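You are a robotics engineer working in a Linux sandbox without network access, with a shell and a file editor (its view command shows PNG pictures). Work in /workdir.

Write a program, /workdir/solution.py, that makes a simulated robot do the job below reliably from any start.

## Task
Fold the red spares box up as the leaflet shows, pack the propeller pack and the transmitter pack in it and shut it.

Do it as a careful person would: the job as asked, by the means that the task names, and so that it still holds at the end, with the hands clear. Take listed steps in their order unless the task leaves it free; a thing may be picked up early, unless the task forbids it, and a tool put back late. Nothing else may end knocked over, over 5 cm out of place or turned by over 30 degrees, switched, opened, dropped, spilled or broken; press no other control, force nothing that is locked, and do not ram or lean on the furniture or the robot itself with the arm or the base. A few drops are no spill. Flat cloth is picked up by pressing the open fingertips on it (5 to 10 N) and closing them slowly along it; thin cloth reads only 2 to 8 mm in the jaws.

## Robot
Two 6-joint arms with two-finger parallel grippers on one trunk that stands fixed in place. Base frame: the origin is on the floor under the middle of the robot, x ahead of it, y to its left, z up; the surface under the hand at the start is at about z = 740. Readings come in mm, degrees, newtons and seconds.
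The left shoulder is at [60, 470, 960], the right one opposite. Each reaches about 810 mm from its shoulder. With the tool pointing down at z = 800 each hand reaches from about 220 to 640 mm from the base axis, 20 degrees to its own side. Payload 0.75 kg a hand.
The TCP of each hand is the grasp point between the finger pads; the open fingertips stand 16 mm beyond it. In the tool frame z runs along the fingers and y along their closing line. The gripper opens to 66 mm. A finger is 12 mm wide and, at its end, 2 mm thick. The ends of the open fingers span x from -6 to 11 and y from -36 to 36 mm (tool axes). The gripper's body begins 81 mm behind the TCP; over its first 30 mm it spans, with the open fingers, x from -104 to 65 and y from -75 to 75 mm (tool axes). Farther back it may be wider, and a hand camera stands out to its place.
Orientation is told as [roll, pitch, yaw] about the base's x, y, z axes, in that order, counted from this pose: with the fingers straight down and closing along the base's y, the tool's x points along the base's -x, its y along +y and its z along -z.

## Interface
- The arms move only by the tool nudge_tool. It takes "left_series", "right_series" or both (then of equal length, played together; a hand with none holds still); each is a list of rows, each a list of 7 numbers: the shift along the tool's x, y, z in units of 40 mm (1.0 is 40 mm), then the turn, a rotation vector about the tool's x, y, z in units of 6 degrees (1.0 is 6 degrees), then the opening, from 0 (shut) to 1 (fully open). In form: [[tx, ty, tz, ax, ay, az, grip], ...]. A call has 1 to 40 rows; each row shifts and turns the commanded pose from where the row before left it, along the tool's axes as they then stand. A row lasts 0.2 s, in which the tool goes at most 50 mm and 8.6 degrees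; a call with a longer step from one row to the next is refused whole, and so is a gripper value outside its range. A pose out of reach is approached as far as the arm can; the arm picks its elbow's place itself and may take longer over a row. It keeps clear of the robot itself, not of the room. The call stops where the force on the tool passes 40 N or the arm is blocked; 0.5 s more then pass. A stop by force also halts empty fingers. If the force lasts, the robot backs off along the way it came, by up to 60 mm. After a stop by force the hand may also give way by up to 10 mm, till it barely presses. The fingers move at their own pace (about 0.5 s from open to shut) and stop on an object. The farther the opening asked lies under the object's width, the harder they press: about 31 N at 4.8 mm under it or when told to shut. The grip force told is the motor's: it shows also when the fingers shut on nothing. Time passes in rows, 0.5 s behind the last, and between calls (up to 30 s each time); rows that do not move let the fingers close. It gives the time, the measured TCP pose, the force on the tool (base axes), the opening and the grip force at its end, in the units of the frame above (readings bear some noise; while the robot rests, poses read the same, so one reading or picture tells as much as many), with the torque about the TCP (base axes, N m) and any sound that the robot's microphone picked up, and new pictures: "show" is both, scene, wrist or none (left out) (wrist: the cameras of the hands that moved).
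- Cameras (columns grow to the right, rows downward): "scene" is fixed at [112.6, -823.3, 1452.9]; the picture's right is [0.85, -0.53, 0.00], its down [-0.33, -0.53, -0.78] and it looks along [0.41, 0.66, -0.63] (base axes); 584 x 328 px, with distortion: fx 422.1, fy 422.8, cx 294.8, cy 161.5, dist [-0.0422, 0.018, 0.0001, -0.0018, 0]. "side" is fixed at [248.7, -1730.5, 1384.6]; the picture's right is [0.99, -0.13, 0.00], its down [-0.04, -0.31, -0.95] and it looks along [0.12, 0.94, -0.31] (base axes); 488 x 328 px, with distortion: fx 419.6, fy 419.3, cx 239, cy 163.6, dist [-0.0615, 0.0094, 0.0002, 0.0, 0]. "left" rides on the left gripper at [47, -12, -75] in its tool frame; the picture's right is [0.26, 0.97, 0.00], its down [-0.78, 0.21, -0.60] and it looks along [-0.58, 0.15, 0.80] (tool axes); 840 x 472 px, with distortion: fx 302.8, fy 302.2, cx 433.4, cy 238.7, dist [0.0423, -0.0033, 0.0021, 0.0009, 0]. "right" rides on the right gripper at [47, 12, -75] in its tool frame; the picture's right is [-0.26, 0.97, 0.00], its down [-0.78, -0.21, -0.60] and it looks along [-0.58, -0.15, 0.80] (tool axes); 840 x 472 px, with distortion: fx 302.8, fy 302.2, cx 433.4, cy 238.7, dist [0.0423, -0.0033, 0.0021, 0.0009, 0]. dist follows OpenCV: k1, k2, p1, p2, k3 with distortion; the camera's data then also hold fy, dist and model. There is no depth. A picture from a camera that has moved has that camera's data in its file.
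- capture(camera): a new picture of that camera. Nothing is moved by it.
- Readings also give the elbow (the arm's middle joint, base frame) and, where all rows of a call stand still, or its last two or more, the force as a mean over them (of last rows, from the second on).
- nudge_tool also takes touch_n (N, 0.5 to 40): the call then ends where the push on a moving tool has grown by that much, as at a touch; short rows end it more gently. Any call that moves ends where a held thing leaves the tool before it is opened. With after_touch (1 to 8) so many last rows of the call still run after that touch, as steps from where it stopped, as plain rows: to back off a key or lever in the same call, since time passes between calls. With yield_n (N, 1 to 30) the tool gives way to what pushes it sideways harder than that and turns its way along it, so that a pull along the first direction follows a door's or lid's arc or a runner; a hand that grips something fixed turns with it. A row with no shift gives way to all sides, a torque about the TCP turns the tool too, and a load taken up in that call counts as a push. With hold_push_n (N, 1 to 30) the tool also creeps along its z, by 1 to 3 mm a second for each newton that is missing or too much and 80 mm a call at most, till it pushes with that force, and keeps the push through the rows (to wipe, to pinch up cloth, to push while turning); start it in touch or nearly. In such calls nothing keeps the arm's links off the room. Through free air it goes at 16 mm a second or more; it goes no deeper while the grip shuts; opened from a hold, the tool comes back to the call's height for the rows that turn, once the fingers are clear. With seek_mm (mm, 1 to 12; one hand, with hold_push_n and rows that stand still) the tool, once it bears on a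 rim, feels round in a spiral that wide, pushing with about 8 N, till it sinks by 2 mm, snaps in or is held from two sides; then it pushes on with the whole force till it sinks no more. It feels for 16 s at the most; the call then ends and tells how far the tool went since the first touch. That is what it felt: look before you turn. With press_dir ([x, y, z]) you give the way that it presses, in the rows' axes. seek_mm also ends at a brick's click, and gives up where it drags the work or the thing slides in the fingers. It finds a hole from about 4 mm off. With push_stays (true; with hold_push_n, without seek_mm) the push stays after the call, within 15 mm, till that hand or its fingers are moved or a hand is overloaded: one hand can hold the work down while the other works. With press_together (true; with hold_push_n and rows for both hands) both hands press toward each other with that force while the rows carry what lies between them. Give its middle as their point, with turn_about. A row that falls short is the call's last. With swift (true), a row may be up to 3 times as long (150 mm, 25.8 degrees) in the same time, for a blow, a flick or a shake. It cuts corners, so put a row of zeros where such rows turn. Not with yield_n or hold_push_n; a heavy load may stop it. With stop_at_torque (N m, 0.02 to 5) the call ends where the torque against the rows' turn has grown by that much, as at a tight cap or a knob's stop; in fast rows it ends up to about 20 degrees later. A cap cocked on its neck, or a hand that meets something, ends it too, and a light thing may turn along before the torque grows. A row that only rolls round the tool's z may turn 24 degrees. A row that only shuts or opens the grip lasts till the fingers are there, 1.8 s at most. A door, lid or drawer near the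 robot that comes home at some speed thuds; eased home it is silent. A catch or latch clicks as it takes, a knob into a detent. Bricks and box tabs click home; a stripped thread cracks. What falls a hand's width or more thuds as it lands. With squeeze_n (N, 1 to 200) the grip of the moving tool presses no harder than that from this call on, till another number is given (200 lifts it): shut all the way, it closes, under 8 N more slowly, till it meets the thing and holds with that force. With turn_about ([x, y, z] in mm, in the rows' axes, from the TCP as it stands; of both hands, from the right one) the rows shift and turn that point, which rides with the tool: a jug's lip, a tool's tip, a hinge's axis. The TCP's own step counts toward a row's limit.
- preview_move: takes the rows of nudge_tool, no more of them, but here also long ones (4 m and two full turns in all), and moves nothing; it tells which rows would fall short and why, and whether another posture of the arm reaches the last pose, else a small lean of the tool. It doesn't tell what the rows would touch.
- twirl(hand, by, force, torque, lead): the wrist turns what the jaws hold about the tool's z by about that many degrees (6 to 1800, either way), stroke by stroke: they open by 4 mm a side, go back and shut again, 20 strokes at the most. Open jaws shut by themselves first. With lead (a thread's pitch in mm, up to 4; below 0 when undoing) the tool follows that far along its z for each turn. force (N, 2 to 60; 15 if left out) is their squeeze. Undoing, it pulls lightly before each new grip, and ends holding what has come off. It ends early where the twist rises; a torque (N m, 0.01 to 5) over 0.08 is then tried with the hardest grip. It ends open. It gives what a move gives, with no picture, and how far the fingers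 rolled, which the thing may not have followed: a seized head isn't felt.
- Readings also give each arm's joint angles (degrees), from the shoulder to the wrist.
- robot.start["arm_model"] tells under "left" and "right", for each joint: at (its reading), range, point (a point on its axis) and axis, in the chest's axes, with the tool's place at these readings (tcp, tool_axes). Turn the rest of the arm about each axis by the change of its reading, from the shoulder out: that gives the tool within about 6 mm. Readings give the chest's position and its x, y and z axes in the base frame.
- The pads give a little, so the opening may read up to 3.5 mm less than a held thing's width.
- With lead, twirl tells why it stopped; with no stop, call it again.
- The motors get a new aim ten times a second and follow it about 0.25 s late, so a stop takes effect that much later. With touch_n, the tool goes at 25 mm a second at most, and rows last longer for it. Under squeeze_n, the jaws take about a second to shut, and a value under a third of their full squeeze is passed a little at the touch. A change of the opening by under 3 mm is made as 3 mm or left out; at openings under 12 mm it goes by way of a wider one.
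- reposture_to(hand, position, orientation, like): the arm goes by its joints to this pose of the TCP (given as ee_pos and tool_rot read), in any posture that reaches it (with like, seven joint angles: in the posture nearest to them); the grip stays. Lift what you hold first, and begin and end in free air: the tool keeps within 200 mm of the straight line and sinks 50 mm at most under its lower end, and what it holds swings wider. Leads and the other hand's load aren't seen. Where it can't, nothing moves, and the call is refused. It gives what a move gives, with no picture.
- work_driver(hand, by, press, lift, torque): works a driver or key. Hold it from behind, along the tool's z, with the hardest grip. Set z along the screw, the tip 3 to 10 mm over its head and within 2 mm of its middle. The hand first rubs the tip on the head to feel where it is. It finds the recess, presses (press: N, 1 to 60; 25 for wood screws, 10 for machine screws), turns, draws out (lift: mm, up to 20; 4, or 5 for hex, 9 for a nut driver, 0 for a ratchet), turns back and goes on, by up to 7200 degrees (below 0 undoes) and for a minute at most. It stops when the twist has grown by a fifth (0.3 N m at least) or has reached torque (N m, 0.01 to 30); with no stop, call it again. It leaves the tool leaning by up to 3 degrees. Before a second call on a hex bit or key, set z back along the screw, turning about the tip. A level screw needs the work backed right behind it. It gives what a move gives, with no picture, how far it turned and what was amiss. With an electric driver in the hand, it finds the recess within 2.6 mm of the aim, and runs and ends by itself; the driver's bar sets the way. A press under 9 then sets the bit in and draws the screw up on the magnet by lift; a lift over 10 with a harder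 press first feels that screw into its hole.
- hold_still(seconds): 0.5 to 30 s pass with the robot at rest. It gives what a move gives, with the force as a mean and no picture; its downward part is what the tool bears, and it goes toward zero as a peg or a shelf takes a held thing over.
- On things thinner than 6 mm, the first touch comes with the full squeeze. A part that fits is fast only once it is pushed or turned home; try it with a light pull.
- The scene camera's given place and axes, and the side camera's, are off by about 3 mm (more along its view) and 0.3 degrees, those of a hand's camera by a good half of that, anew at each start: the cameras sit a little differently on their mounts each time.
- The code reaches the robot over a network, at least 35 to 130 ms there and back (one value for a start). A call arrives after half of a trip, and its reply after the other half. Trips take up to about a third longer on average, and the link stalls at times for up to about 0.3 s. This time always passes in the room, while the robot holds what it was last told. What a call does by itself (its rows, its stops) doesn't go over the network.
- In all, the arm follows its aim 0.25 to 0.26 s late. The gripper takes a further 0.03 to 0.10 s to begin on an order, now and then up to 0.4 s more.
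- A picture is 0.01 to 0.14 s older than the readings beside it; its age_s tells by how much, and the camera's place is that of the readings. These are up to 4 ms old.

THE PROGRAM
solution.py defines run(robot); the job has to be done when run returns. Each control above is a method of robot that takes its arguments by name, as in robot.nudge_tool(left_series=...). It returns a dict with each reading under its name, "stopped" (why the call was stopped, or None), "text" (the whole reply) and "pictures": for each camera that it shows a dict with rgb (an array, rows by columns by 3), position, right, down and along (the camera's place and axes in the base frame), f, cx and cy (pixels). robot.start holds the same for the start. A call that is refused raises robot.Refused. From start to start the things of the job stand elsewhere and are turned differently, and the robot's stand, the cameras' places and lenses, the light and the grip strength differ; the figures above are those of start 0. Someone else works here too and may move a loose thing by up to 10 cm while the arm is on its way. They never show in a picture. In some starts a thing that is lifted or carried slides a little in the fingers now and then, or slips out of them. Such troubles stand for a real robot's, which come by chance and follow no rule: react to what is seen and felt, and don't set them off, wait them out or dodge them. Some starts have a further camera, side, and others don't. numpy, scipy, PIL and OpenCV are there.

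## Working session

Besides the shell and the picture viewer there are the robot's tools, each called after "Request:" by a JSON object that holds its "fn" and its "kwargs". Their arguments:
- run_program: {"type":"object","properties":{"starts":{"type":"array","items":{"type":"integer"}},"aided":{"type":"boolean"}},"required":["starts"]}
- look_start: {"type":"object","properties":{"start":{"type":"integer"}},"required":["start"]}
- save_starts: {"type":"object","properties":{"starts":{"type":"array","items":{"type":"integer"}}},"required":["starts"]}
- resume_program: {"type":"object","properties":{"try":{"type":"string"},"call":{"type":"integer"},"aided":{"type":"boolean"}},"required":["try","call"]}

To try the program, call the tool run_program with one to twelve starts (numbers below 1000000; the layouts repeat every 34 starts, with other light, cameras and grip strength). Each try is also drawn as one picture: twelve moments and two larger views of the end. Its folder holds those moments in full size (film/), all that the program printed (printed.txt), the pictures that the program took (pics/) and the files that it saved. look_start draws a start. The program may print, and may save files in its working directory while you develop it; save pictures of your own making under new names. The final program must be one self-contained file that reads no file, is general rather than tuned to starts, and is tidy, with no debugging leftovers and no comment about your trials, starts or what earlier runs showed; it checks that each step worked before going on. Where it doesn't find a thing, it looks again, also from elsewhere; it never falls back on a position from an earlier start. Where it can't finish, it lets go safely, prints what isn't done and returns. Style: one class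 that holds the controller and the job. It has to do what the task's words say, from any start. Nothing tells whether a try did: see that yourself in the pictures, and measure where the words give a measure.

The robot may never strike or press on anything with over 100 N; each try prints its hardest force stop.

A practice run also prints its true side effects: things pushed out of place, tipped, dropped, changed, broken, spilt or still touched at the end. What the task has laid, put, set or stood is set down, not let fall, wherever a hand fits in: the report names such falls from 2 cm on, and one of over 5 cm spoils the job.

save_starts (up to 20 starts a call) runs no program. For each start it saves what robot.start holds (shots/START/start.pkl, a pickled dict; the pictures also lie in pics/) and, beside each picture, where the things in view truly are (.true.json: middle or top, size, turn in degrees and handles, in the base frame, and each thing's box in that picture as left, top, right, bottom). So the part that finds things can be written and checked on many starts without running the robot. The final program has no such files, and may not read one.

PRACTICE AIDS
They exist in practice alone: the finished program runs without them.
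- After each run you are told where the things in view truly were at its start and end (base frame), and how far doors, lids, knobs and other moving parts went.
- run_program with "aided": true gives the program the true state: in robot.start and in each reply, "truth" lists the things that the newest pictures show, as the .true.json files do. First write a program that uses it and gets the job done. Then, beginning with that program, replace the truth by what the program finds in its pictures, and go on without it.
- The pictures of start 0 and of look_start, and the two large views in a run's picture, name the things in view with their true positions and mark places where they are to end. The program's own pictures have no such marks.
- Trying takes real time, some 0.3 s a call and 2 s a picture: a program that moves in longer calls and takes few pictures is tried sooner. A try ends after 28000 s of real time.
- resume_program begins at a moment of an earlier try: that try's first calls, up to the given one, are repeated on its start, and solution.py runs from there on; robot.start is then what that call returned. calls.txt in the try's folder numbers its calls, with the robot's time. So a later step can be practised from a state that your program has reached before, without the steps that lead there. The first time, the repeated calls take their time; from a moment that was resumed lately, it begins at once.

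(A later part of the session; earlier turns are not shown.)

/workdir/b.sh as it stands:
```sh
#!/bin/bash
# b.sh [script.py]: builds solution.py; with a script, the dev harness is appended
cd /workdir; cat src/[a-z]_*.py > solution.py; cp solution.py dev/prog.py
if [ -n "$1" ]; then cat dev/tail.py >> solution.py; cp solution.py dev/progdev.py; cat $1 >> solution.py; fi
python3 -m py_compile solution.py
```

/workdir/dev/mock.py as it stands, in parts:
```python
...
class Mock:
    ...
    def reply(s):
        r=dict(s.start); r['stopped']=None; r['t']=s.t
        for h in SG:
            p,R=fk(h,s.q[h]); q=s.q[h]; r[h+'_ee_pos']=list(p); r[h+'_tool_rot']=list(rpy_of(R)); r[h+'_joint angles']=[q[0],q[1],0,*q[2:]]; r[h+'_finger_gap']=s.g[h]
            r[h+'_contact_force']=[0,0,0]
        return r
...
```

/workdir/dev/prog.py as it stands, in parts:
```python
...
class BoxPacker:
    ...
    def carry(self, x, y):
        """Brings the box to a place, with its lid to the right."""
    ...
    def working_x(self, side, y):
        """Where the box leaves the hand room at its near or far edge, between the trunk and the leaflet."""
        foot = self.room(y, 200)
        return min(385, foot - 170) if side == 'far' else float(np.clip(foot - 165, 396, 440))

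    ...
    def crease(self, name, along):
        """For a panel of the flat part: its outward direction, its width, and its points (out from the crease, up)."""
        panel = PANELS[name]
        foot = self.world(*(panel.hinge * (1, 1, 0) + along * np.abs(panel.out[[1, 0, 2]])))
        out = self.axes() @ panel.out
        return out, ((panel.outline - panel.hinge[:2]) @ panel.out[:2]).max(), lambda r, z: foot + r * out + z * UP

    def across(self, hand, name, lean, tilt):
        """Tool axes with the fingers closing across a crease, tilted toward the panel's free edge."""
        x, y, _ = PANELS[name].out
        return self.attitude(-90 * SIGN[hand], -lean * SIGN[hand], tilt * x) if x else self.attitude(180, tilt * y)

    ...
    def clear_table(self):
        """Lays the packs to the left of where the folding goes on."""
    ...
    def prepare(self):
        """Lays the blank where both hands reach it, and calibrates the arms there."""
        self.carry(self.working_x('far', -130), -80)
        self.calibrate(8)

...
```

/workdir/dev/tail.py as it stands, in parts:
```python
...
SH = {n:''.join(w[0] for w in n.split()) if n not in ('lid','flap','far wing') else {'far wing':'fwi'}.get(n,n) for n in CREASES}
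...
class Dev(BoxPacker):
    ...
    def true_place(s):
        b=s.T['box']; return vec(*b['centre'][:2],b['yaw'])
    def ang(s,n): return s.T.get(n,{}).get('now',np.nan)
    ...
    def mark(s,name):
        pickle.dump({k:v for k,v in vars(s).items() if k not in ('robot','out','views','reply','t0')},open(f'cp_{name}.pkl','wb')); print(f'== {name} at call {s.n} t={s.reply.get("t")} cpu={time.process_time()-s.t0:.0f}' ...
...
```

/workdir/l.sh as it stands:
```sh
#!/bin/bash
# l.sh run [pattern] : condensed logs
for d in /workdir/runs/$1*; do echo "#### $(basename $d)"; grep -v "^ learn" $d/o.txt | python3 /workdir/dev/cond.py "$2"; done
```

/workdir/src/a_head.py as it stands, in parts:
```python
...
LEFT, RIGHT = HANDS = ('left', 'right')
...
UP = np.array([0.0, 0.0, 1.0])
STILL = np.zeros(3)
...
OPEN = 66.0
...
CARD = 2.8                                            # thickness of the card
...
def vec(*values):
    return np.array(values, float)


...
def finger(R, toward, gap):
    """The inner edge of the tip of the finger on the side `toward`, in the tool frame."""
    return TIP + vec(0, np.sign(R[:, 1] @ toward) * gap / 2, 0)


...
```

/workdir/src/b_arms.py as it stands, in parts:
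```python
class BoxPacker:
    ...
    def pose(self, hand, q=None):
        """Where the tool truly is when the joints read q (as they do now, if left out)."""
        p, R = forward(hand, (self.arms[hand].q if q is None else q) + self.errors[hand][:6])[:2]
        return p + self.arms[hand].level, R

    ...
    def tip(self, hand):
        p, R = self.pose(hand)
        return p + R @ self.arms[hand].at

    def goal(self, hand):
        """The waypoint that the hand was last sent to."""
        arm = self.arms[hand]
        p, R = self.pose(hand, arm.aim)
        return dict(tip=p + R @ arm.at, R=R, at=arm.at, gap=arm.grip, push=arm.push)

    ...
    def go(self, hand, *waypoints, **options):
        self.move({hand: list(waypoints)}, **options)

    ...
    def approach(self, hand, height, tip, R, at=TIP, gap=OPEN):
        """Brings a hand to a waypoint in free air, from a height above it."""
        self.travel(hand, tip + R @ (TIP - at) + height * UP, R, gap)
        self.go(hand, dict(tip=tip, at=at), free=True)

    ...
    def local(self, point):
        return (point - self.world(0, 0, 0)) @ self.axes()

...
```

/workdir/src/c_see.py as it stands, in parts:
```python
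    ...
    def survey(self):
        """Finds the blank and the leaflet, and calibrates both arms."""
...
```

```bash
cd /workdir && grep -n "def pinch" -A42 dev/acts.py | head -120; ls runs | tail -20; ls dev
```

```text
28:    def pinch(s,h,name,along,lean=0,t0=-1.7,P=20,S=10,top=28):
29-        n,O,A,L=s.frame(h,name,along,lean); low=vec(5 if lean>3 else 0,0,0)
30-        out=lambda g:s.finger(A(0),n,g)+low; inn=lambda g:s.finger(A(0),-n,g)+low
31-        s.move({h:[dict(tip=O(L+5,75),R=A(-5),at=out(66),gap=66),dict(tip=O(L+5,6))]},free=True,squeeze_n=200)
32-        s.move({h:[dict(tip=O(L+5,-2)),dict(push=-1*UP)]},step=4,rest=False)
33-        z=s.local(s.tip(h))[2]
34-        s.move({h:[dict(tip=O(L-2,z)),dict(R=A(t0),push=-P*UP)]},step=3); s.sync()
35-        s.move({h:dict(gap=L+3,at=out(64),tip=O(L,z))},squeeze_n=S); o=f'{s.n} pinch {name} z{z:.1f} grip {s.G(h)} {s.ang(name)}'
36-        real=s.arms[h].gap; I=O(L-real,z+2.8)
37-        s.move({h:[dict(tip=I,at=inn(real),R=A(t0+1),gap=L+1),dict(R=A(top))]},twist=3,rest=False); o+=f' | {s.G(h)} {s.ang(name)}'
38-        s.regrip(h,inn(s.arms[h].gap)); I=s.goal(h)['tip']
39-        s.move({h:[dict(push=-2*UP),dict(gap=66,at=inn(66),push=0*UP),{},dict(tip=I+12*UP+3*n),dict(tip=O(L+8,45),at=out(66),R=A(0))]},squeeze_n=200); s.sync()
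40-        s.fake(name,15); s.tell(o,name)
41-    def regrip(s,h,at):
42-        s.arms[h].at=at; s.arms[h].grip=s.arms[h].gap
43-    def tell(s,o,*names):
44-        w=''.join(f' {n}{v:.0f}' for n,v,m in zip(('HH','ST'),s.worst,(20,6)) if v<m); s.worst=(999,999)
45-        print(o,'rest',*[s.ang(n) for n in names],s.T['box']['centre'][:2],s.T['box']['yaw'],w,flush=True)
46-    def other(s,h): return s.back if h==s.front else s.front
47-    def arc(s,h,name,along,lean):
48-        n,O,A,L=s.frame(h,name,along,lean); H=O(0,1.4)
49-        return n,A,L,(lambda th,r,t=1.4: H+r*(n*cos(th)+UP*sin(th))+t*(n*sin(th)-UP*cos(th))),(lambda th:UP*cos(th)-n*sin(th))
50-    def both(s,h,ws,held=19,**k): s.move({h:ws,s.other(h):[dict(push=-held*UP-w['push']*vec(1,1,0)) for w in ws]},step=8,**k)
51-    def sweep(s,h,name,along,top,press=None,lean=20,stiff=4.5,dwell=6,back=75,tilt=-6):
52-        n,A,L,P,T=s.arc(h,name,along,lean); R=A(tilt); th0=s.ang(name); ramp=lambda v,a,b:float(np.clip((v-a)/(b-a),0,1))
53-        def W(th,load=1):
54-            g=60-30*ramp(th,40,90); e=P(th,L-1-3*ramp(th,th0,th0+15)-6*ramp(th,70,100))-12*UP*(1-ramp(th,70,100)); e[2]=max(e[2],TABLE+3)
55-            F=stiff*ramp(th,th0-10,135)+((press-stiff)*ramp(th,135,top) if press else 0)
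56-            return dict(tip=e,gap=g,at=s.finger(R,n,g),R=R,push=load*F*T(th+np.interp(th,[120,150,180],[0,15,0])))
57-        w=W(th0,0); out=9+14*ramp(th0,20,60); s.move({h:[dict(w,tip=w['tip']+out*n+30*UP),dict(tip=w['tip']+out*n)]},free=True)
58-        o=f'{s.n} sweep {name}'
59-        s.both(h,[W(t) for t in np.linspace(th0,top,int((top-th0)/7)+2)]); o+=f' {top}:{s.ang(name)}'
60-        if press:
61-            w=W(top)
62-            for k in range(3):
63-                high=(s.tip(h)-w['tip'])[2]
64-                if high<1.5: break
65-                w['push']=w['push']-.6*min(high,5)*UP; s.both(h,[w]); o+=f' +{high:.1f}:{s.ang(name)}'
66-            s.call('hold_still',seconds=dwell); o+=f' e{(s.tip(h)-w["tip"])@s.axes} {s.ang(name)}'
67-        w=W(back,0); s.both(h,[W(t,.4*(t>130)) for t in np.linspace(top,back,8)[1:]]+[dict(w,tip=w['tip']+8*n+45*UP)]); s.sync()
68-        s.fake(name,top*.55); s.tell(o,name)
69-    def ear(s,h,sx,lean=0,dwell=6,top=142,flip=False,r=46,z=33):
70-        f=s.f(h); sy=-f; side='rs' if sx>0 else 'ls'; name=side[0]+('fe' if sy<0 else 'be'); sg=max(s.ang(side),60)
043_start17
044_start17
045_start17
046_start17
047_start17
048_start17
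049_start17
050_start17
051_start17
052_start17
053_start0
053_start17
053_start31
054_start0
054_start19
054_start31
054_start7
055_start0
055_start17
055_start7
__pycache__
acts.py
cal17.pkl
cond.py
core.py
ctl.py
ctl0.py
fitcal.py
flat.py
grid.py
harness.py
ident.py
ident2.py
kin.py
mock.py
prog.py
progdev.py
replay.py
sub.py
tail.py
top.py
truth.py
```

```bash
cd /workdir && ./l.sh 055 2>&1 | cut -c1-900 | head -80; cat runs/054*/o.txt | grep -E "t0=" | head -50
```

```text
#### 055_start0
0@30 p | t
1@68 p | p | t | t
2@164 . | . | . | . | . | .
3@231 . | . | p-0.8 | fs6 | p-0.8 | fs16 | fs50 | fs91 ffe-29 fbe-29
4@326 . | . | . | . | p-0.3 | . | p-0.3 | . | p-0.4 | ns14 | ns49 | ns89 nfe-22 nbe-22
5@370 nbe-22 fbe-29 | . | . | nbe86 fbe85
6@407 nfe-22 ffe-29 | . | nfe85 ffe85
7@487 wt=-4/1 | fw=5/0 | . | ! 432 left hand out of reach row 13 (row 13: joint 2 at its end (1 is at the shoulder); short by 3.0 mm and 2.0 degrees) | p1.9 | jump 434 left fold_front look view_from travel | wt=-1/4 | ! 446 left hand out of reach row 15 (row 15: joint 2 at its end (1 is at the shoulder); short by 5.0 mm and 3.0 degrees) | p1.5 | jump 448 left fold_front look view_from travel | fw=5/-0 wt=-0/5 iw=-0/5 | ! 460 left hand out of reach row 15 (row 15: joint 2 at its end (1 is at the shoulder); short by 3.0 mm and 3.0 degrees) | p1.6 | jump 462 left fold_front look view_from travel | wt=-3/5 iw8 | ! 481 heard click click | fw90 wt=89/79 iw100
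8@788 wt=89/79 fwi=61/0 | wt=89/79 fwi=63/0 | wt=89/79 | p-0.5 | . | p-0.4 | . | p-0.9 | . | p-0.5 | . | p-0.5 | . | p-0.6 | . | p-0.5 | . | p-0.5 | . | p-0.3 | Setback in "fold the far wing": the far wing does not stay up | jump 615 left whole persist let_go go_home | jump 616 right whole persist let_go go_home | wt=89/79 fwi=12/1 | wt=89/79 fwi=9/1 | wt=89/79 fwi=48/1 | wt=89/79 fwi=51/1 | wt=89/79 fwi=54/2 | wt=89/79 | p-0.4 | . | p-0.7 | . | p-0.6 | . | p-0.1 | . | p-0.4 | wt=89/79 fwi7 | p-0.5 | wt=89/79 fwi20 | wt=89/79 fwi53 | ! 780 HH3 persist fold_wing sweep follow | ! 781 HH4 run script whole persist | wt=89/79 fwi97
end wt=89/79 nw=12/0 | . | . | wt=89/79 nw=12/1 | . | . | . | wt=89/79 | p-0.2 | . | p-0.1 | . | p0.1 | . | p-0.3 | . | p-0.2 | . | p-0.2 | . | p-0.1 | . | p-0.5 | . | p-0.5 | Setback in "fold the near wing": the near wing does not stay up | jump 991 left whole persist let_go go_home | jump 992 right whole persist let_go go_home | wt=89/79 nw=12/1 | wt=89/79 | p-0.5 | . | p-0.2 | . | p-0.4 | . | p-0.2 | . | p-0.3 | . | p-0.2 | . | p-0.3 | . | p-0.2 | . | p-0.3 | Setback in "fold the near wing": the near wing does not stay up | jump 1118 left whole persist let_go go_home | jump 1119 right whole persist let_go go_home | wt=89/79 nw=12/1 | . | . | . | . | wt=89/79 | p-0.7 | . | p-0.2 | . | p-0.1 | . | p-0.4 | . | p-0.4 | . | p-0.3 | . | p-0.4 | . | p-0.2 | . | p-0.3 | Setback in "fold the near wing": the near wing does not stay up | jump 1302 left whole persist let_go go_home | jump 1303 ri
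#### 055_start17
0@30 p | t
1@77 p | p | t | t | t
2@124 . | .
3@177 . | . | p0.7 | fs12 | fs49 | fs90 ffe-27 fbe-27
4@267 . | . | . | . | p0.5 | ns5 | p0.5 | ns16 | ns48 | ns90 nfe-24 nbe-24
5@318 nbe-24 fbe-27 | . | . | . | nbe85 fbe86
6@375 nfe-24 ffe-27 | . | ! 341 left hand out of reach row 32 (row 32: joint 6 at its end (1 is at the shoulder); short by 2.0 mm and 6.0 degrees) | jump 341 left fold_ears bend_ear approach travel | ! 345 left hand out of reach row 27 (row 27: joint 4 6 at its end (1 is at the shoulder); short by 1.0 mm and 3.0 degrees) | ! 351 left hand out of reach row 5 (row 5: joint 4 at its end (1 is at the shoulder); short by 5.0 mm and 4.0 degrees) | jump 351 left fold_ears look view_from travel | nfe82 ffe85 | nfe84 ffe85
7@455 wt=-4/1 | . | . | p0.3 | jump 402 left fold_front look view_from travel | wt=-3/4 | ! 414 left hand out of reach row 16 (row 16: joint 2 at its end (1 is at the shoulder); short by 4.0 mm and 3.0 degrees) | p-0.0 | jump 416 left fold_front look view_from travel | wt=-2/11 iw=6/-1 | p0.3 | jump 430 left fold_front look view_from travel | wt=-3/15 iw=10/-1 | ! 449 heard click click | fw90 wt=84/79 iw=105/100
8@513 wt=84/79 iw=105/100 fwi=60/0 | wt=84/79 iw=105/100 fwi=62/0 | wt=84/79 iw=105/100 | p0.9 | wt=84/79 iw=105/100 fwi16 | wt=84/79 iw=105/100 fwi51 | ! 505 HH3 persist fold_wing sweep follow | ! 506 HH4 run script whole persist | wt=84/79 iw=105/100 fwi98
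9@628 wt=84/79 iw=105/100 | . | . | p0.2 | . | p0.4 | . | p0.3 | . | p0.3 | . | p0.4 | wt=84/79 iw=105/100 nw18 | wt=84/79 iw=105/100 nw50 | ! 620 HH3 persist fold_wing sweep follow | ! 621 HH3 run script whole persist | wt=84/79 iw=105/100 nw94
10@784 wt=84/79 iw=105/100 | wt=84/79 | . | . | . | wt=84/79 iw=105/100 | wt=84/79 | . | . | wt=84/79 iw=105/100 | p0.5 | . | p0.7 | wt=84/79 iw=105/100 flap17 | wt=84/79 iw=105/100 flap50
11@822 wt=84/79 iw=105/100 | iw=105/100 bw22 | iw=105/99 bw42
12@846 iw=105/99 bw42 | p | p
13@870 iw=105/99 bw42 | t | t
14@905 iw=105/99 bw42 | iw=105/99 bw88 lid94 nbe=84/90
#### 055_start7
0@30 p | t
1@77 t | t | p | p | p
2@159 . |  e[0.9, 6.1, 0.5] | . | . | .
3@212 . | . | p1.8 | fs12 | fs50 | fs88 ffe-18 fbe-18
4@298 . | . | . | p-0.3 | . | p-0.5 | ns5 | p-0.2 | ns16 | ns50 | ns88 nfe-19 nbe-19
5@342 nbe-19 fbe-18 | . | . | nbe84 fbe85
6@379 nfe-19 ffe-18 | . | nfe85 ffe84
7@446 fw=6/0 wt=-4/1 | fw=5/0 wt=-4/1 | . | ! 404 left hand out of reach row 16 (row 16: joint 2 at its end (1 is at the shoulder); short by 4.0 mm and 3.0 degrees) | p0.9 | jump 406 left fold_front look view_from travel | wt=-2/4 | p1.2 | jump 420 left fold_front look view_from travel | wt=-3/7 iw4 | ! 440 heard click click | fw90 wt=84/79 iw=105/100
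8@531 wt=84/79 iw=105/100 fwi=60/0 | wt=84/79 iw=105/100 fwi=57/0 | wt=84/79 iw=105/100 | p1.6 | . | p1.7 | . | p1.6 | wt=84/79 iw=105/100 fwi15 | wt=84/79 iw=105/100 fwi48 | ! 523 HH3 persist fold_wing sweep follow | ! 524 HH3 run script whole persist | wt=84/79 iw=105/100 fwi96
9@630 wt=84/79 iw=105/100 | . | . | . | p0.1 | . | p0.2 | . | p0.4 | wt=84/79 iw=105/100 nw18 | wt=84/79 iw=105/100 nw50 | ! 622 HH3 persist fold_wing sweep follow | ! 623 HH3 run script whole persist | wt=84/79 iw=105/100 nw95
10@693 wt=84/79 iw=105/100 | . | p1.8 | . | p2.1 | . | p2.0 | wt=84/79 iw=105/100 flap19 | wt=84/79 iw=105/100 flap48
11@731 wt=84/79 iw=105/100 | wt=84/79 iw=105/100 bw22 nw=95/90 | iw=105/99 bw41 nw=95/90
12@755 iw=105/99 bw41 nw=95/90 | p | p
13@779 iw=105/99 bw41 nw=95/90 | t | t
14@814 iw=105/99 bw41 nw=95/90 | iw=105/99 bw88 lid=100/93 nbe=83/90 nw=95/90 fbe=85/90
 far si t0=-2.4 z 1.4 2.0 1.5 tilt -2.3 F21 edge -3.7 push -3 -1 gap 61.8/8.4 a0.2
 far si t0=-1.7 z 1.6 2.2 1.5 tilt -2.2 F16 edge -6.3 push -6 -1 gap 64.8/8.6 a0.2
 far si t0=-1 z 1.7 1.8 2.1 tilt -1.5 F17 edge -5.7 push -5 0 gap 65.7/8.2 a1.2
 far si t0=-0.2 z 1.5 1.8 3.2 tilt -0.5 F20 edge -3.3 push -3 0 gap 65.7/8.5 a1.8
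 far si t0=0.6 z 1.6 2.0 4.0 tilt 0.3 F21 edge -2.8 push -3 0 gap 65.4/8.4 a2.3
 near s t0=-2.4 z 0.8 1.0 0.9 tilt -2.3 F19 edge 2.7 push 0 0 gap 55.5/2.3 a0.4
 near s t0=-1.7 z 1.0 1.0 1.8 tilt -1.5 F20 edge 2.6 push 0 0 gap 58.5/8.2 a0.1
 near s t0=-1 z 1.0 1.1 2.1 tilt -1.1 F22 edge 3.3 push -0 0 gap 57.3/8.7 a0.1
 near s t0=-0.2 z 0.8 0.9 2.9 tilt -0.4 F24 edge 2.0 push -1 0 gap 60.9/8.2 a0.1
 near s t0=0.6 z 1.2 0.9 3.9 tilt 0.3 F26 edge 1.9 push -1 0 gap 60.0/8.8 a0.4
 inner  t0=-2.4 z -0.6 -0.7 -0.6 tilt -2.1 F18 edge 2.5 push 0 0 gap 54.3/8.7 a-0.1
 inner  t0=-1.7 z -0.6 -0.5 -0.6 tilt -1.9 F20 edge -0.7 push 0 0 gap 63.6/5.7 a0.1
 inner  t0=-1 z -0.6 -0.3 0.6 tilt -1.0 F18 edge 0.4 push -1 0 gap 62.4/6.5 a-0.1
 inner  t0=-0.2 z -0.5 -0.5 1.4 tilt -0.2 F18 edge -0.3 push 0 0 gap 64.8/7.5 a0.4
 inner  t0=0.6 z -0.6 -0.4 2.4 tilt 0.5 F17 edge -0.7 push -1 0 gap 63.9/5.4 a0.4
 far si t0=-2.4 z -3.3 -2.8 -3.3 tilt -2.8 F14 edge -6.1 push -4 -2 gap 61.2/9.6 a0.2
 far si t0=-1.7 z -3.4 -2.8 -3.1 tilt -2.2 F20 edge -5.0 push -2 -1 gap 65.4/9.6 a0.6
 far si t0=-1 z -3.0 -2.7 -2.4 tilt -1.4 F18 edge -4.1 push -2 0 gap 64.8/9.0 a0.8
 far si t0=-0.2 z -3.0 -3.0 -1.5 tilt -0.9 F15 edge -4.9 push -2 -0 gap 64.5/9.0 a0.9
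 far si t0=0.6 z -2.9 -2.7 -0.2 tilt 0.2 F17 edge -5.1 push -2 -1 gap 64.8/9.1 a1.0
 near s t0=-2.4 z -1.9 -1.5 -1.8 tilt -2.1 F18 edge 2.5 push 0 0 gap 56.4/6.7 a0.4
 near s t0=-1.7 z -1.6 -1.7 -1.8 tilt -1.8 F18 edge -0.7 push -2 0 gap 63.6/9.3 a0.4
 near s t0=-1 z -1.7 -1.6 -0.9 tilt -1.0 F17 edge 0.1 push -2 0 gap 63.3/8.2 a1.1
 near s t0=-0.2 z -1.8 -1.8 -0.1 tilt -0.4 F22 edge 2.4 push 0 0 gap 62.7/7.6 a0.6
 near s t0=0.6 z -1.7 -1.7 0.9 tilt 0.5 F20 edge 0.4 push -1 0 gap 65.1/9.3 a2.9
 inner  t0=-2.4 z -1.4 -1.4 -1.6 tilt -2.1 F17 edge 1.1 push 0 1 gap 59.4/7.2 a0.0
 inner  t0=-1.7 z -1.4 -1.4 -1.0 tilt -1.6 F18 edge 1.9 push 0 0 gap 59.1/7.3 a-0.2
 inner  t0=-1 z -1.1 -1.4 -0.1 tilt -0.9 F14 edge 2.9 push 0 0 gap 57.6/7.2 a0.1
 inner  t0=-0.2 z -1.2 -1.3 0.8 tilt -0.1 F18 edge -0.1 push -1 0 gap 63.9/7.0 a-0.4
 inner  t0=0.6 z -1.4 -1.2 1.5 tilt 0.6 F25 edge 1.7 push -1 0 gap 61.8/7.7 a0.0
 far si t0=-2.4 z 1.0 1.5 1.2 tilt -2.4 F14 edge -2.8 push -3 0 gap 62.3/8.1 a0.1
 far si t0=-1.7 z 1.4 1.3 1.3 tilt -2.2 F15 edge -3.5 push -3 0 gap 63.8/9.4 a0.0
 far si t0=-1 z 1.1 1.4 2.0 tilt -1.5 F19 edge -3.4 push -4 0 gap 65.5/9.3 a0.8
 far si t0=-0.2 z 1.1 1.3 3.1 tilt -0.7 F15 edge -3.1 push -3 0 gap 65.5/9.4 a1.7
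 far si t0=0.6 z 1.0 1.5 4.0 tilt 0.1 F17 edge -4.2 push -4 0 gap 65.5/8.8 a2.7
 near s t0=-2.4 z 0.9 1.1 1.1 tilt -2.3 F15 edge 2.9 push 0 2 gap 56.8/6.8 a0.2
 near s t0=-1.7 z 0.9 1.0 1.5 tilt -1.7 F19 edge 3.0 push 0 1 gap 57.4/7.4 a0.6
 near s t0=-1 z 1.3 1.2 2.1 tilt -1.2 F18 edge 1.6 push 0 0 gap 61.2/9.5 a0.8
 near s t0=-0.2 z 1.2 1.2 3.2 tilt -0.3 F17 edge 1.3 push 0 0 gap 62.9/8.6 a0.3
 near s t0=0.6 z 1.1 1.2 3.8 tilt 0.5 F25 edge 0.6 push 0 -1 gap 62.3/9.7 a0.5
 inner  t0=-2.4 z 1.0 1.0 1.1 tilt -2.2 F20 edge 2.3 push -1 0 gap 57.4/7.4 a-0.0
 inner  t0=-1.7 z 1.2 1.3 1.9 tilt -1.6 F18 edge 1.8 push -1 1 gap 60.6/7.2 a-0.1
 inner  t0=-1 z 0.9 1.2 2.6 tilt -1.0 F18 edge 0.8 push 0 0 gap 64.4/7.1 a0.7
 inner  t0=-0.2 z 1.4 1.0 3.7 tilt -0.1 F17 edge 0.4 push -1 0 gap 64.1/7.3 a0.7
 inner  t0=0.6 z 1.1 1.3 4.3 tilt 0.5 F22 edge -0.1 push -2 0 gap 63.8/7.6 a0.5
```

```bash
cd /workdir && cat > /tmp/s3.py <<'EOF'
def probe(s,hand,name,along,lean,t0,P=18,S=10,tops=(3,7,12)):
    self=s; s.place=s.true_place()+s.bias; arm=s.arms[hand]
    out, width, point = self.crease(name, along)
    upright, low = self.across(hand, name, lean, 0), vec(5 if lean else 0, 0, 0)
    outer=lambda gap: finger(upright, out, gap) + low
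    inner=lambda gap: finger(upright, -out, gap) + low
    self.approach(hand, 20, point(width + 6, 8), self.across(hand, name, lean, -5), outer(OPEN))
    self.go(hand, dict(tip=point(width + 6, -3)), dict(push=-2*UP), step=4, rest=False); p0=s.true_place()
    arm.level = arm.level - np.clip(self.local(self.tip(hand))[2], -4, 4) * UP
    for inward in 3, 8, 12:
        self.go(hand, dict(tip=point(width - inward, 0)), step=3, rest=False)
        edge = (self.tip(hand) - point(0, 0)) @ out
        if edge < width - 1.5: break
    z1=self.local(self.tip(hand))[2]; p1=s.true_place()
    self.go(hand, dict(tip=point(edge - 1, 0), R=self.across(hand, name, lean, t0), push=-P * UP), step=3); z2=self.local(self.tip(hand))[2]; p2=s.true_place()
    tl=lambda: np.degrees(np.arcsin(s.pose(hand)[1][:,1]@UP*np.sign(s.pose(hand)[1][:,1]@out)))
    edge = (self.tip(hand) - point(0, 0)) @ out
    real=edge-(s.true_place()+s.bias-s.place)[:2]@out[:2]-width
    o=f' {SH[name]} l{lean} t{t0} S{S} | z {z1:.1f} {z2:.1f} tl {tl():.1f} off {real:.1f} push {(p1-p0)[:2]@out[:2]:.0f} {(p2-p1)[:2]@out[:2]:.0f}'
    self.go(hand, dict(tip=point(edge, 0), at=outer(OPEN - 2), gap=width + 3), squeeze_n=S)
    G=lambda: f' | {arm.gap}/{s.reply[hand+"_grip_force"]:.0f} a{s.ang(name):.0f}'
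    o+=G()+f' z{self.local(self.tip(hand))[2]:.1f}'; g=arm.gap
    self.go(hand, dict(tip=point(edge - g, CARD), at=inner(g), R=self.across(hand, name, lean, t0 + 1), gap=width + 1), dict(R=self.across(hand, name, lean, tops[0])), twist=3, rest=False); o+=G()
    for t in tops[1:]:
        if s.ang(name)<1.5: break
        self.go(hand, dict(R=self.across(hand, name, lean, t)), twist=3, rest=False); o+=G()
    arm.at, arm.grip = inner(arm.gap), arm.gap; pinned = self.goal(hand)['tip']
    self.go(hand, dict(push=-2 * UP), dict(gap=OPEN, at=inner(OPEN), push=STILL), {}, dict(tip=pinned + 12 * UP + 3 * out), dict(tip=point(width + 8, 30), at=outer(OPEN), R=upright), squeeze_n=200)
    print(o,f'rest {s.ang(name):.0f}')
def script(s):
    s.survey(); s.clear_table(); s.prepare(); s.mark('cal')
    s.bias=s.place-s.true_place(); print(s.bias)
    for side in 'near','far':
        s.carry(s.working_x(side,-170),50)
        for lean in 8,0:
            for t0,S in (-1.9,5),(-1.9,10),(-1.3,5),(-1.3,10),(-.7,5),(-.7,10):
                probe(s,RIGHT,side+' wing',228,lean,t0,S=S,tops=(2,5))
        s.place=s.true_place()+s.bias; s.mark(side)
EOF
./b.sh /tmp/s3.py
```

```text
(no output)
```

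Request:
{"fn": "run_program", "kwargs": {"starts": [0,17,7,3], "aided": true}}

```text
start 0: the program ran to its end; ended at 491 s after 259 calls; force stops 1, the hardest at 40 N; side effects: kit box lid is still touched; picture: runs/056_start0/film.png
truly, at the start (base frame, mm): red spares box middle [416.0, -175.0, 741.0], turned -149.0 degrees; propeller pack middle [345.0, 149.0, 749.0], turned 150.0 degrees; red spares box inside top [417.0, -176.0, 743.0], turned -149.0 degrees; transmitter pack middle [458.0, 193.0, 749.0], turned 88.0 degrees; red spares box right front ear middle [265.0, -141.0, 741.0], turned to -0.0 degrees (shut 90.0, open 0.0); red spares box right side middle [320.0, -233.0, 741.0], turned to 0.0 degrees (shut 90.0, open 0.0); red spares box inner wall middle [331.0, -34.0, 741.0], turned to -0.0 degrees (shut 90.0, open 0.0); red spares box front wall middle [361.0, -83.0, 741.0], turned to -0.0 degrees (shut 90.0, open 0.0); red spares box wall top middle [346.0, -58.0, 741.0], turned to -0.0 degrees (shut 90.0, open 0.0); red spares box right back ear middle [376.0, -324.0, 741.0], turned to 0.0 degrees (shut 90.0, open 0.0); red spares box left front ear middle [457.0, -25.0, 741.0], turned to -0.0 degrees (shut 90.0, open 0.0); red spares box back wall middle [472.0, -267.0, 741.0], turned to -0.0 degrees (shut 90.0, open 0.0); red spares box left side middle [512.0, -117.0, 741.0], turned to 0.0 degrees (shut 90.0, open 0.0); red spares box left back ear middle [567.0, -209.0, 741.0], turned to 0.0 degrees (shut 90.0, open 0.0); red spares box right lid wing middle [439.0, -409.0, 741.0], turned to 0.0 degrees (shut 90.0, open 0.0); red spares box lid middle [524.0, -354.0, 741.0], turned to 0.0 degrees (shut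 90.0, open 0.0)
truly, at the end (base frame, mm): red spares box middle [442.0, 41.0, 742.0], turned -173.0 degrees; propeller pack middle [383.0, 290.0, 749.0], turned 180.0 degrees; red spares box inside top [442.0, 39.0, 743.0], turned -173.0 degrees; transmitter pack middle [524.0, 290.0, 749.0], turned 180.0 degrees; red spares box right lid wing middle [366.0, -182.0, 742.0], turned to 0.7 degrees (shut 90.0, open 0.0); red spares box lid middle [467.0, -167.0, 741.0], turned to 0.1 degrees (shut 90.0, open 0.0); red spares box right back ear middle [343.0, -78.0, 742.0], turned to 0.4 degrees (shut 90.0, open 0.0); red spares box lid flap middle [478.0, -263.0, 742.0], turned to 0.3 degrees (shut 90.0, open 0.0); red spares box back wall middle [454.0, -65.0, 742.0], turned to -0.2 degrees (shut 90.0, open 0.0); red spares box left lid wing middle [568.0, -158.0, 742.0], turned to 0.8 degrees (shut 90.0, open 0.0); red spares box inner wall middle [422.0, 204.0, 742.0], turned to -0.1 degrees (shut 90.0, open 0.0); red spares box right side middle [330.0, 28.0, 742.0], turned to 0.3 degrees (shut 90.0, open 0.0); red spares box wall top middle [425.0, 176.0, 742.0], turned to 0.0 degrees (shut 90.0, open 0.0); red spares box left back ear middle [566.0, -52.0, 742.0], turned to 0.2 degrees (shut 90.0, open 0.0); red spares box front wall middle [429.0, 148.0, 742.0], turned to 0.1 degrees (shut 90.0, open 0.0); red spares box right front ear middle [318.0, 134.0, 742.0], turned to 0.1 degrees (shut 90.0, open 0.0)
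truly, parts that move: red spares box right front ear turns from 90 (shut) to 0 (open) degrees: -0 at the start, -0 to 0.1 on the way, 0.1 at the end; red spares box right side turns from 90 (shut) to 0 (open) degrees: 0 at the start, 0 to 0.4 on the way, 0.3 at the end; red spares box inner wall turns from 90 (shut) to 0 (open) degrees: -0 at the start, -0.3 to 0.2 on the way, -0.1 at the end; red spares box front wall turns from 90 (shut) to 0 (open) degrees: -0 at the start, -0 to 0.3 on the way, 0.1 at the end; red spares box wall top turns from 90 (shut) to 0 (open) degrees: -0 at the start, -0.2 to -0 on the way, 0 at the end; red spares box right back ear turns from 90 (shut) to 0 (open) degrees: 0 at the start, 0 to 0.4 on the way, 0.4 at the end; red spares box left front ear turns from 90 (shut) to 0 (open) degrees: -0 at the start, -0 to 0.3 on the way, 0.2 at the end; red spares box back wall turns from 90 (shut) to 0 (open) degrees: -0 at the start, -0.2 to 0.1 on the way, -0.2 at the end

start 17: the program ran to its end; ended at 722 s after 402 calls; force stops 0; side effects: none; picture: runs/056_start17/film.png
truly, at the start (base frame, mm): red spares box middle [361.0, -15.0, 741.0], turned 180.0 degrees; propeller pack middle [392.0, 272.0, 749.0], turned -150.0 degrees; red spares box inside top [361.0, -17.0, 743.0], turned 180.0 degrees; transmitter pack middle [654.0, 157.0, 749.0], turned 97.0 degrees; red spares box right side middle [249.0, -15.0, 741.0], turned to 0.0 degrees (shut 90.0, open 0.0); red spares box right back ear middle [249.0, -122.0, 741.0], turned to 0.0 degrees (shut 90.0, open 0.0); red spares box back wall middle [361.0, -122.0, 741.0], turned to -0.0 degrees (shut 90.0, open 0.0); red spares box right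 front ear middle [249.0, 93.0, 741.0], turned to -0.0 degrees (shut 90.0, open 0.0); red spares box front wall middle [361.0, 92.0, 741.0], turned to -0.0 degrees (shut 90.0, open 0.0); red spares box right lid wing middle [259.0, -227.0, 741.0], turned to 0.0 degrees (shut 90.0, open 0.0); red spares box lid middle [361.0, -224.0, 741.0], turned to 0.0 degrees (shut 90.0, open 0.0); red spares box wall top middle [361.0, 121.0, 741.0], turned to -0.0 degrees (shut 90.0, open 0.0); red spares box left side middle [473.0, -15.0, 741.0], turned to 0.0 degrees (shut 90.0, open 0.0); red spares box left back ear middle [473.0, -122.0, 741.0], turned to 0.0 degrees (shut 90.0, open 0.0); red spares box inner wall middle [361.0, 150.0, 741.0], turned to -0.0 degrees (shut 90.0, open 0.0); red spares box left front ear middle [473.0, 92.0, 741.0], turned to -0.0 degrees (shut 90.0, open 0.0)
truly, at the end (base frame, mm): red spares box middle [349.0, 59.0, 742.0], turned 168.0 degrees; propeller pack middle [384.0, 292.0, 749.0], turned -179.0 degrees; red spares box inside top [348.0, 57.0, 743.0], turned 168.0 degrees; transmitter pack middle [524.0, 294.0, 749.0], turned -179.0 degrees; red spares box left lid wing middle [403.0, -171.0, 742.0], turned to 0.0 degrees (shut 90.0, open 0.0); red spares box lid middle [304.0, -146.0, 741.0], turned to 0.0 degrees (shut 90.0, open 0.0); red spares box left back ear middle [435.0, -69.0, 742.0], turned to 0.2 degrees (shut 90.0, open 0.0); red spares box lid flap middle [284.0, -241.0, 742.0], turned to 0.4 degrees (shut 90.0, open 0.0); red spares box back wall middle [326.0, -46.0, 742.0], turned to -0.0 degrees (shut 90.0, open 0.0); red spares box inner wall middle [383.0, 220.0, 742.0], turned to -0.0 degrees (shut 90.0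, open 0.0); red spares box right lid wing middle [204.0, -127.0, 742.0], turned to 0.2 degrees (shut 90.0, open 0.0); red spares box wall top middle [377.0, 192.0, 742.0], turned to 0.0 degrees (shut 90.0, open 0.0); red spares box left side middle [458.0, 35.0, 742.0], turned to 0.2 degrees (shut 90.0, open 0.0); red spares box front wall middle [371.0, 164.0, 742.0], turned to 0.0 degrees (shut 90.0, open 0.0); red spares box right front ear middle [262.0, 188.0, 742.0], turned to 0.1 degrees (shut 90.0, open 0.0); red spares box right back ear middle [216.0, -22.0, 742.0], turned to 0.2 degrees (shut 90.0, open 0.0)
truly, parts that move: red spares box right side turns from 90 (shut) to 0 (open) degrees: 0 at the start, 0 to 0.3 on the way, 0.3 at the end; red spares box right back ear turns from 90 (shut) to 0 (open) degrees: 0 at the start, 0 to 0.3 on the way, 0.2 at the end; red spares box back wall turns from 90 (shut) to 0 (open) degrees: -0 at the start, -0.2 to 0.1 on the way, -0 at the end; red spares box right front ear turns from 90 (shut) to 0 (open) degrees: -0 at the start, -0 to 0.2 on the way, 0.1 at the end; red spares box front wall turns from 90 (shut) to 0 (open) degrees: -0 at the start, -0 to 0.1 on the way, 0 at the end; red spares box right lid wing turns from 90 (shut) to 0 (open) degrees: 0 at the start, 0 to 11.3 on the way, 0.2 at the end; red spares box lid turns from 90 (shut) to 0 (open) degrees: 0 at the start, 0 to 0.1 on the way, 0 at the end; red spares box wall top turns from 90 (shut) to 0 (open) degrees: -0 at the start, -0 to -0 on the way, 0 at the end

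start 7: the program ran to its end; ended at 782 s after 424 calls; force stops 0; side effects: none; picture: runs/056_start7/film.png
truly, at the start (base frame, mm): red spares box middle [299.0, -236.0, 741.0], turned 158.0 degrees; propeller pack middle [549.0, -39.0, 749.0], turned 113.0 degrees; red spares box inside top [298.0, -237.0, 743.0], turned 158.0 degrees; transmitter pack middle [370.0, 136.0, 749.0], turned 38.0 degrees; red spares box left side middle [403.0, -278.0, 741.0], turned to -0.0 degrees (shut 90.0, open 0.0); red spares box left back ear middle [363.0, -377.0, 741.0], turned to 0.0 degrees (shut 90.0, open 0.0); red spares box inner wall middle [360.0, -83.0, 741.0], turned to -0.0 degrees (shut 90.0, open 0.0); red spares box back wall middle [259.0, -335.0, 741.0], turned to -0.0 degrees (shut 90.0, open 0.0); red spares box wall top middle [349.0, -109.0, 741.0], turned to -0.0 degrees (shut 90.0, open 0.0); red spares box left front ear middle [443.0, -178.0, 741.0], turned to -0.0 degrees (shut 90.0, open 0.0); red spares box right front ear middle [235.0, -94.0, 741.0], turned to -0.0 degrees (shut 90.0, open 0.0); red spares box front wall middle [339.0, -136.0, 741.0], turned to -0.0 degrees (shut 90.0, open 0.0); leaflet middle [630.0, -414.0, 873.0], turned -91.0 degrees; red spares box left lid wing middle [314.0, -471.0, 741.0], turned to 0.0 degrees (shut 90.0, open 0.0); red spares box lid middle [221.0, -430.0, 741.0], turned to -0.0 degrees (shut 90.0, open 0.0); red spares box right side middle [194.0, -194.0, 741.0], turned to -0.0 degrees (shut 90.0, open 0.0)
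truly, at the end (base frame, mm): red spares box middle [373.0, 48.0, 742.0], turned 178.0 degrees; propeller pack middle [485.0, 289.0, 749.0], turned 179.0 degrees; red spares box inside top [373.0, 46.0, 743.0], turned 178.0 degrees; transmitter pack middle [346.0, 291.0, 749.0], turned -1.0 degrees; red spares box left lid wing middle [467.0, -168.0, 742.0], turned to 0.2 degrees (shut 90.0, open 0.0); red spares box lid middle [365.0, -161.0, 741.0], turned to 0.0 degrees (shut 90.0, open 0.0); red spares box left back ear middle [481.0, -63.0, 742.0], turned to 0.2 degrees (shut 90.0, open 0.0); red spares box lid flap middle [362.0, -258.0, 742.0], turned to 0.4 degrees (shut 90.0, open 0.0); red spares box back wall middle [369.0, -59.0, 742.0], turned to -0.0 degrees (shut 90.0, open 0.0); red spares box right lid wing middle [264.0, -160.0, 742.0], turned to 0.7 degrees (shut 90.0, open 0.0); red spares box inner wall middle [379.0, 213.0, 742.0], turned to -0.2 degrees (shut 90.0, open 0.0); red spares box left side middle [485.0, 44.0, 742.0], turned to 0.3 degrees (shut 90.0, open 0.0); red spares box wall top middle [378.0, 184.0, 742.0], turned to -0.1 degrees (shut 90.0, open 0.0); red spares box right back ear middle [257.0, -54.0, 742.0], turned to 0.2 degrees (shut 90.0, open 0.0); red spares box front wall middle [377.0, 155.0, 742.0], turned to 0.2 degrees (shut 90.0, open 0.0); red spares box right front ear middle [265.0, 160.0, 742.0], turned to 0.2 degrees (shut 90.0, open 0.0)
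truly, parts that move: red spares box left side turns from 90 (shut) to 0 (open) degrees: -0 at the start, -0.1 to 0.4 on the way, 0.3 at the end; red spares box left back ear turns from 90 (shut) to 0 (open) degrees: 0 at the start, 0 to 0.4 on the way, 0.2 at the end; red spares box inner wall turns from 90 (shut) to 0 (open) degrees: -0 at the start, -0.3 to 0.2 on the way, -0.2 at the end; red spares box back wall turns from 90 (shut) to 0 (open) degrees: -0 at the start, -0.1 to 0.1 on the way, -0 at the end; red spares box wall top turns from 90 (shut) to 0 (open) degrees: -0 at the start, -0.2 to -0 on the way, -0.1 at the end; red spares box left front ear turns from 90 (shut) to 0 (open) degrees: -0 at the start, -0 to -0 on the way, 0 at the end; red spares box right front ear turns from 90 (shut) to 0 (open) degrees: -0 at the start, -0 to 0.3 on the way, 0.2 at the end; red spares box front wall turns from 90 (shut) to 0 (open) degrees: -0 at the start, -0.1 to 0.2 on the way, 0.2 at the end

start 3: the program ran to its end; ended at 790 s after 432 calls; force stops 0; side effects: none; picture: runs/056_start3/film.png
truly, at the start (base frame, mm): red spares box middle [403.0, -62.0, 741.0], turned 159.0 degrees; propeller pack middle [376.0, 247.0, 749.0], turned -141.0 degrees; red spares box inside top [402.0, -64.0, 743.0], turned 159.0 degrees; transmitter pack middle [662.0, 207.0, 749.0], turned -172.0 degrees; red spares box back wall middle [364.0, -162.0, 741.0], turned to -0.0 degrees (shut 90.0, open 0.0); red spares box right back ear middle [259.0, -121.0, 741.0], turned to 0.0 degrees (shut 90.0, open 0.0); red spares box right side middle [298.0, -21.0, 741.0], turned to 0.0 degrees (shut 90.0, open 0.0); red spares box lid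 middle [327.0, -257.0, 741.0], turned to 0.0 degrees (shut 90.0, open 0.0); red spares box right lid wing middle [231.0, -223.0, 741.0], turned to 0.0 degrees (shut 90.0, open 0.0); red spares box front wall middle [442.0, 38.0, 741.0], turned to -0.0 degrees (shut 90.0, open 0.0); red spares box left back ear middle [468.0, -202.0, 741.0], turned to 0.0 degrees (shut 90.0, open 0.0); red spares box left side middle [507.0, -103.0, 741.0], turned to 0.0 degrees (shut 90.0, open 0.0); red spares box right front ear middle [337.0, 79.0, 741.0], turned to -0.0 degrees (shut 90.0, open 0.0); red spares box wall top middle [452.0, 65.0, 741.0], turned to -0.0 degrees (shut 90.0, open 0.0); red spares box left lid wing middle [420.0, -297.0, 741.0], turned to 0.0 degrees (shut 90.0, open 0.0); red spares box inner wall middle [463.0, 91.0, 741.0], turned to -0.0 degrees (shut 90.0, open 0.0)
truly, at the end (base frame, mm): red spares box middle [362.0, 51.0, 742.0], turned 168.0 degrees; propeller pack middle [380.0, 287.0, 749.0], turned 179.0 degrees; red spares box inside top [361.0, 49.0, 743.0], turned 168.0 degrees; transmitter pack middle [521.0, 287.0, 749.0], turned 180.0 degrees; red spares box left lid wing middle [419.0, -178.0, 742.0], turned to 0.0 degrees (shut 90.0, open 0.0); red spares box lid middle [320.0, -154.0, 741.0], turned to 0.0 degrees (shut 90.0, open 0.0); red spares box left back ear middle [450.0, -76.0, 742.0], turned to 0.2 degrees (shut 90.0, open 0.0); red spares box lid flap middle [300.0, -250.0, 742.0], turned to 0.3 degrees (shut 90.0, open 0.0); red spares box back wall middle [340.0, -54.0, 742.0], turned to -0.0 degrees (shut 90.0, open 0.0); red spares box right lid wing middle [220.0, -137.0, 742.0], turned to 0.5 degrees (shut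 90.0, open 0.0); red spares box inner wall middle [395.0, 212.0, 742.0], turned to -0.1 degrees (shut 90.0, open 0.0); red spares box left side middle [472.0, 28.0, 742.0], turned to 0.2 degrees (shut 90.0, open 0.0); red spares box wall top middle [389.0, 184.0, 742.0], turned to -0.0 degrees (shut 90.0, open 0.0); red spares box right back ear middle [231.0, -32.0, 742.0], turned to 0.2 degrees (shut 90.0, open 0.0); red spares box front wall middle [383.0, 156.0, 742.0], turned to 0.1 degrees (shut 90.0, open 0.0); red spares box left front ear middle [493.0, 134.0, 742.0], turned to 0.2 degrees (shut 90.0, open 0.0)
truly, parts that move: red spares box back wall turns from 90 (shut) to 0 (open) degrees: -0 at the start, -0.3 to 0.1 on the way, -0 at the end; red spares box right back ear turns from 90 (shut) to 0 (open) degrees: 0 at the start, 0 to 0.2 on the way, 0.2 at the end; red spares box right side turns from 90 (shut) to 0 (open) degrees: 0 at the start, 0 to 0.3 on the way, 0.3 at the end; red spares box lid turns from 90 (shut) to 0 (open) degrees: 0 at the start, -0.1 to 0.2 on the way, 0 at the end; red spares box right lid wing turns from 90 (shut) to 0 (open) degrees: 0 at the start, 0 to 11.3 on the way, 0.5 at the end; red spares box front wall turns from 90 (shut) to 0 (open) degrees: -0 at the start, -0 to 0.2 on the way, 0.1 at the end; red spares box left back ear turns from 90 (shut) to 0 (open) degrees: 0 at the start, 0 to 0.3 on the way, 0.2 at the end; red spares box left side turns from 90 (shut) to 0 (open) degrees: 0 at the start, 0 to 0.3 on the way, 0.2 at the end
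```

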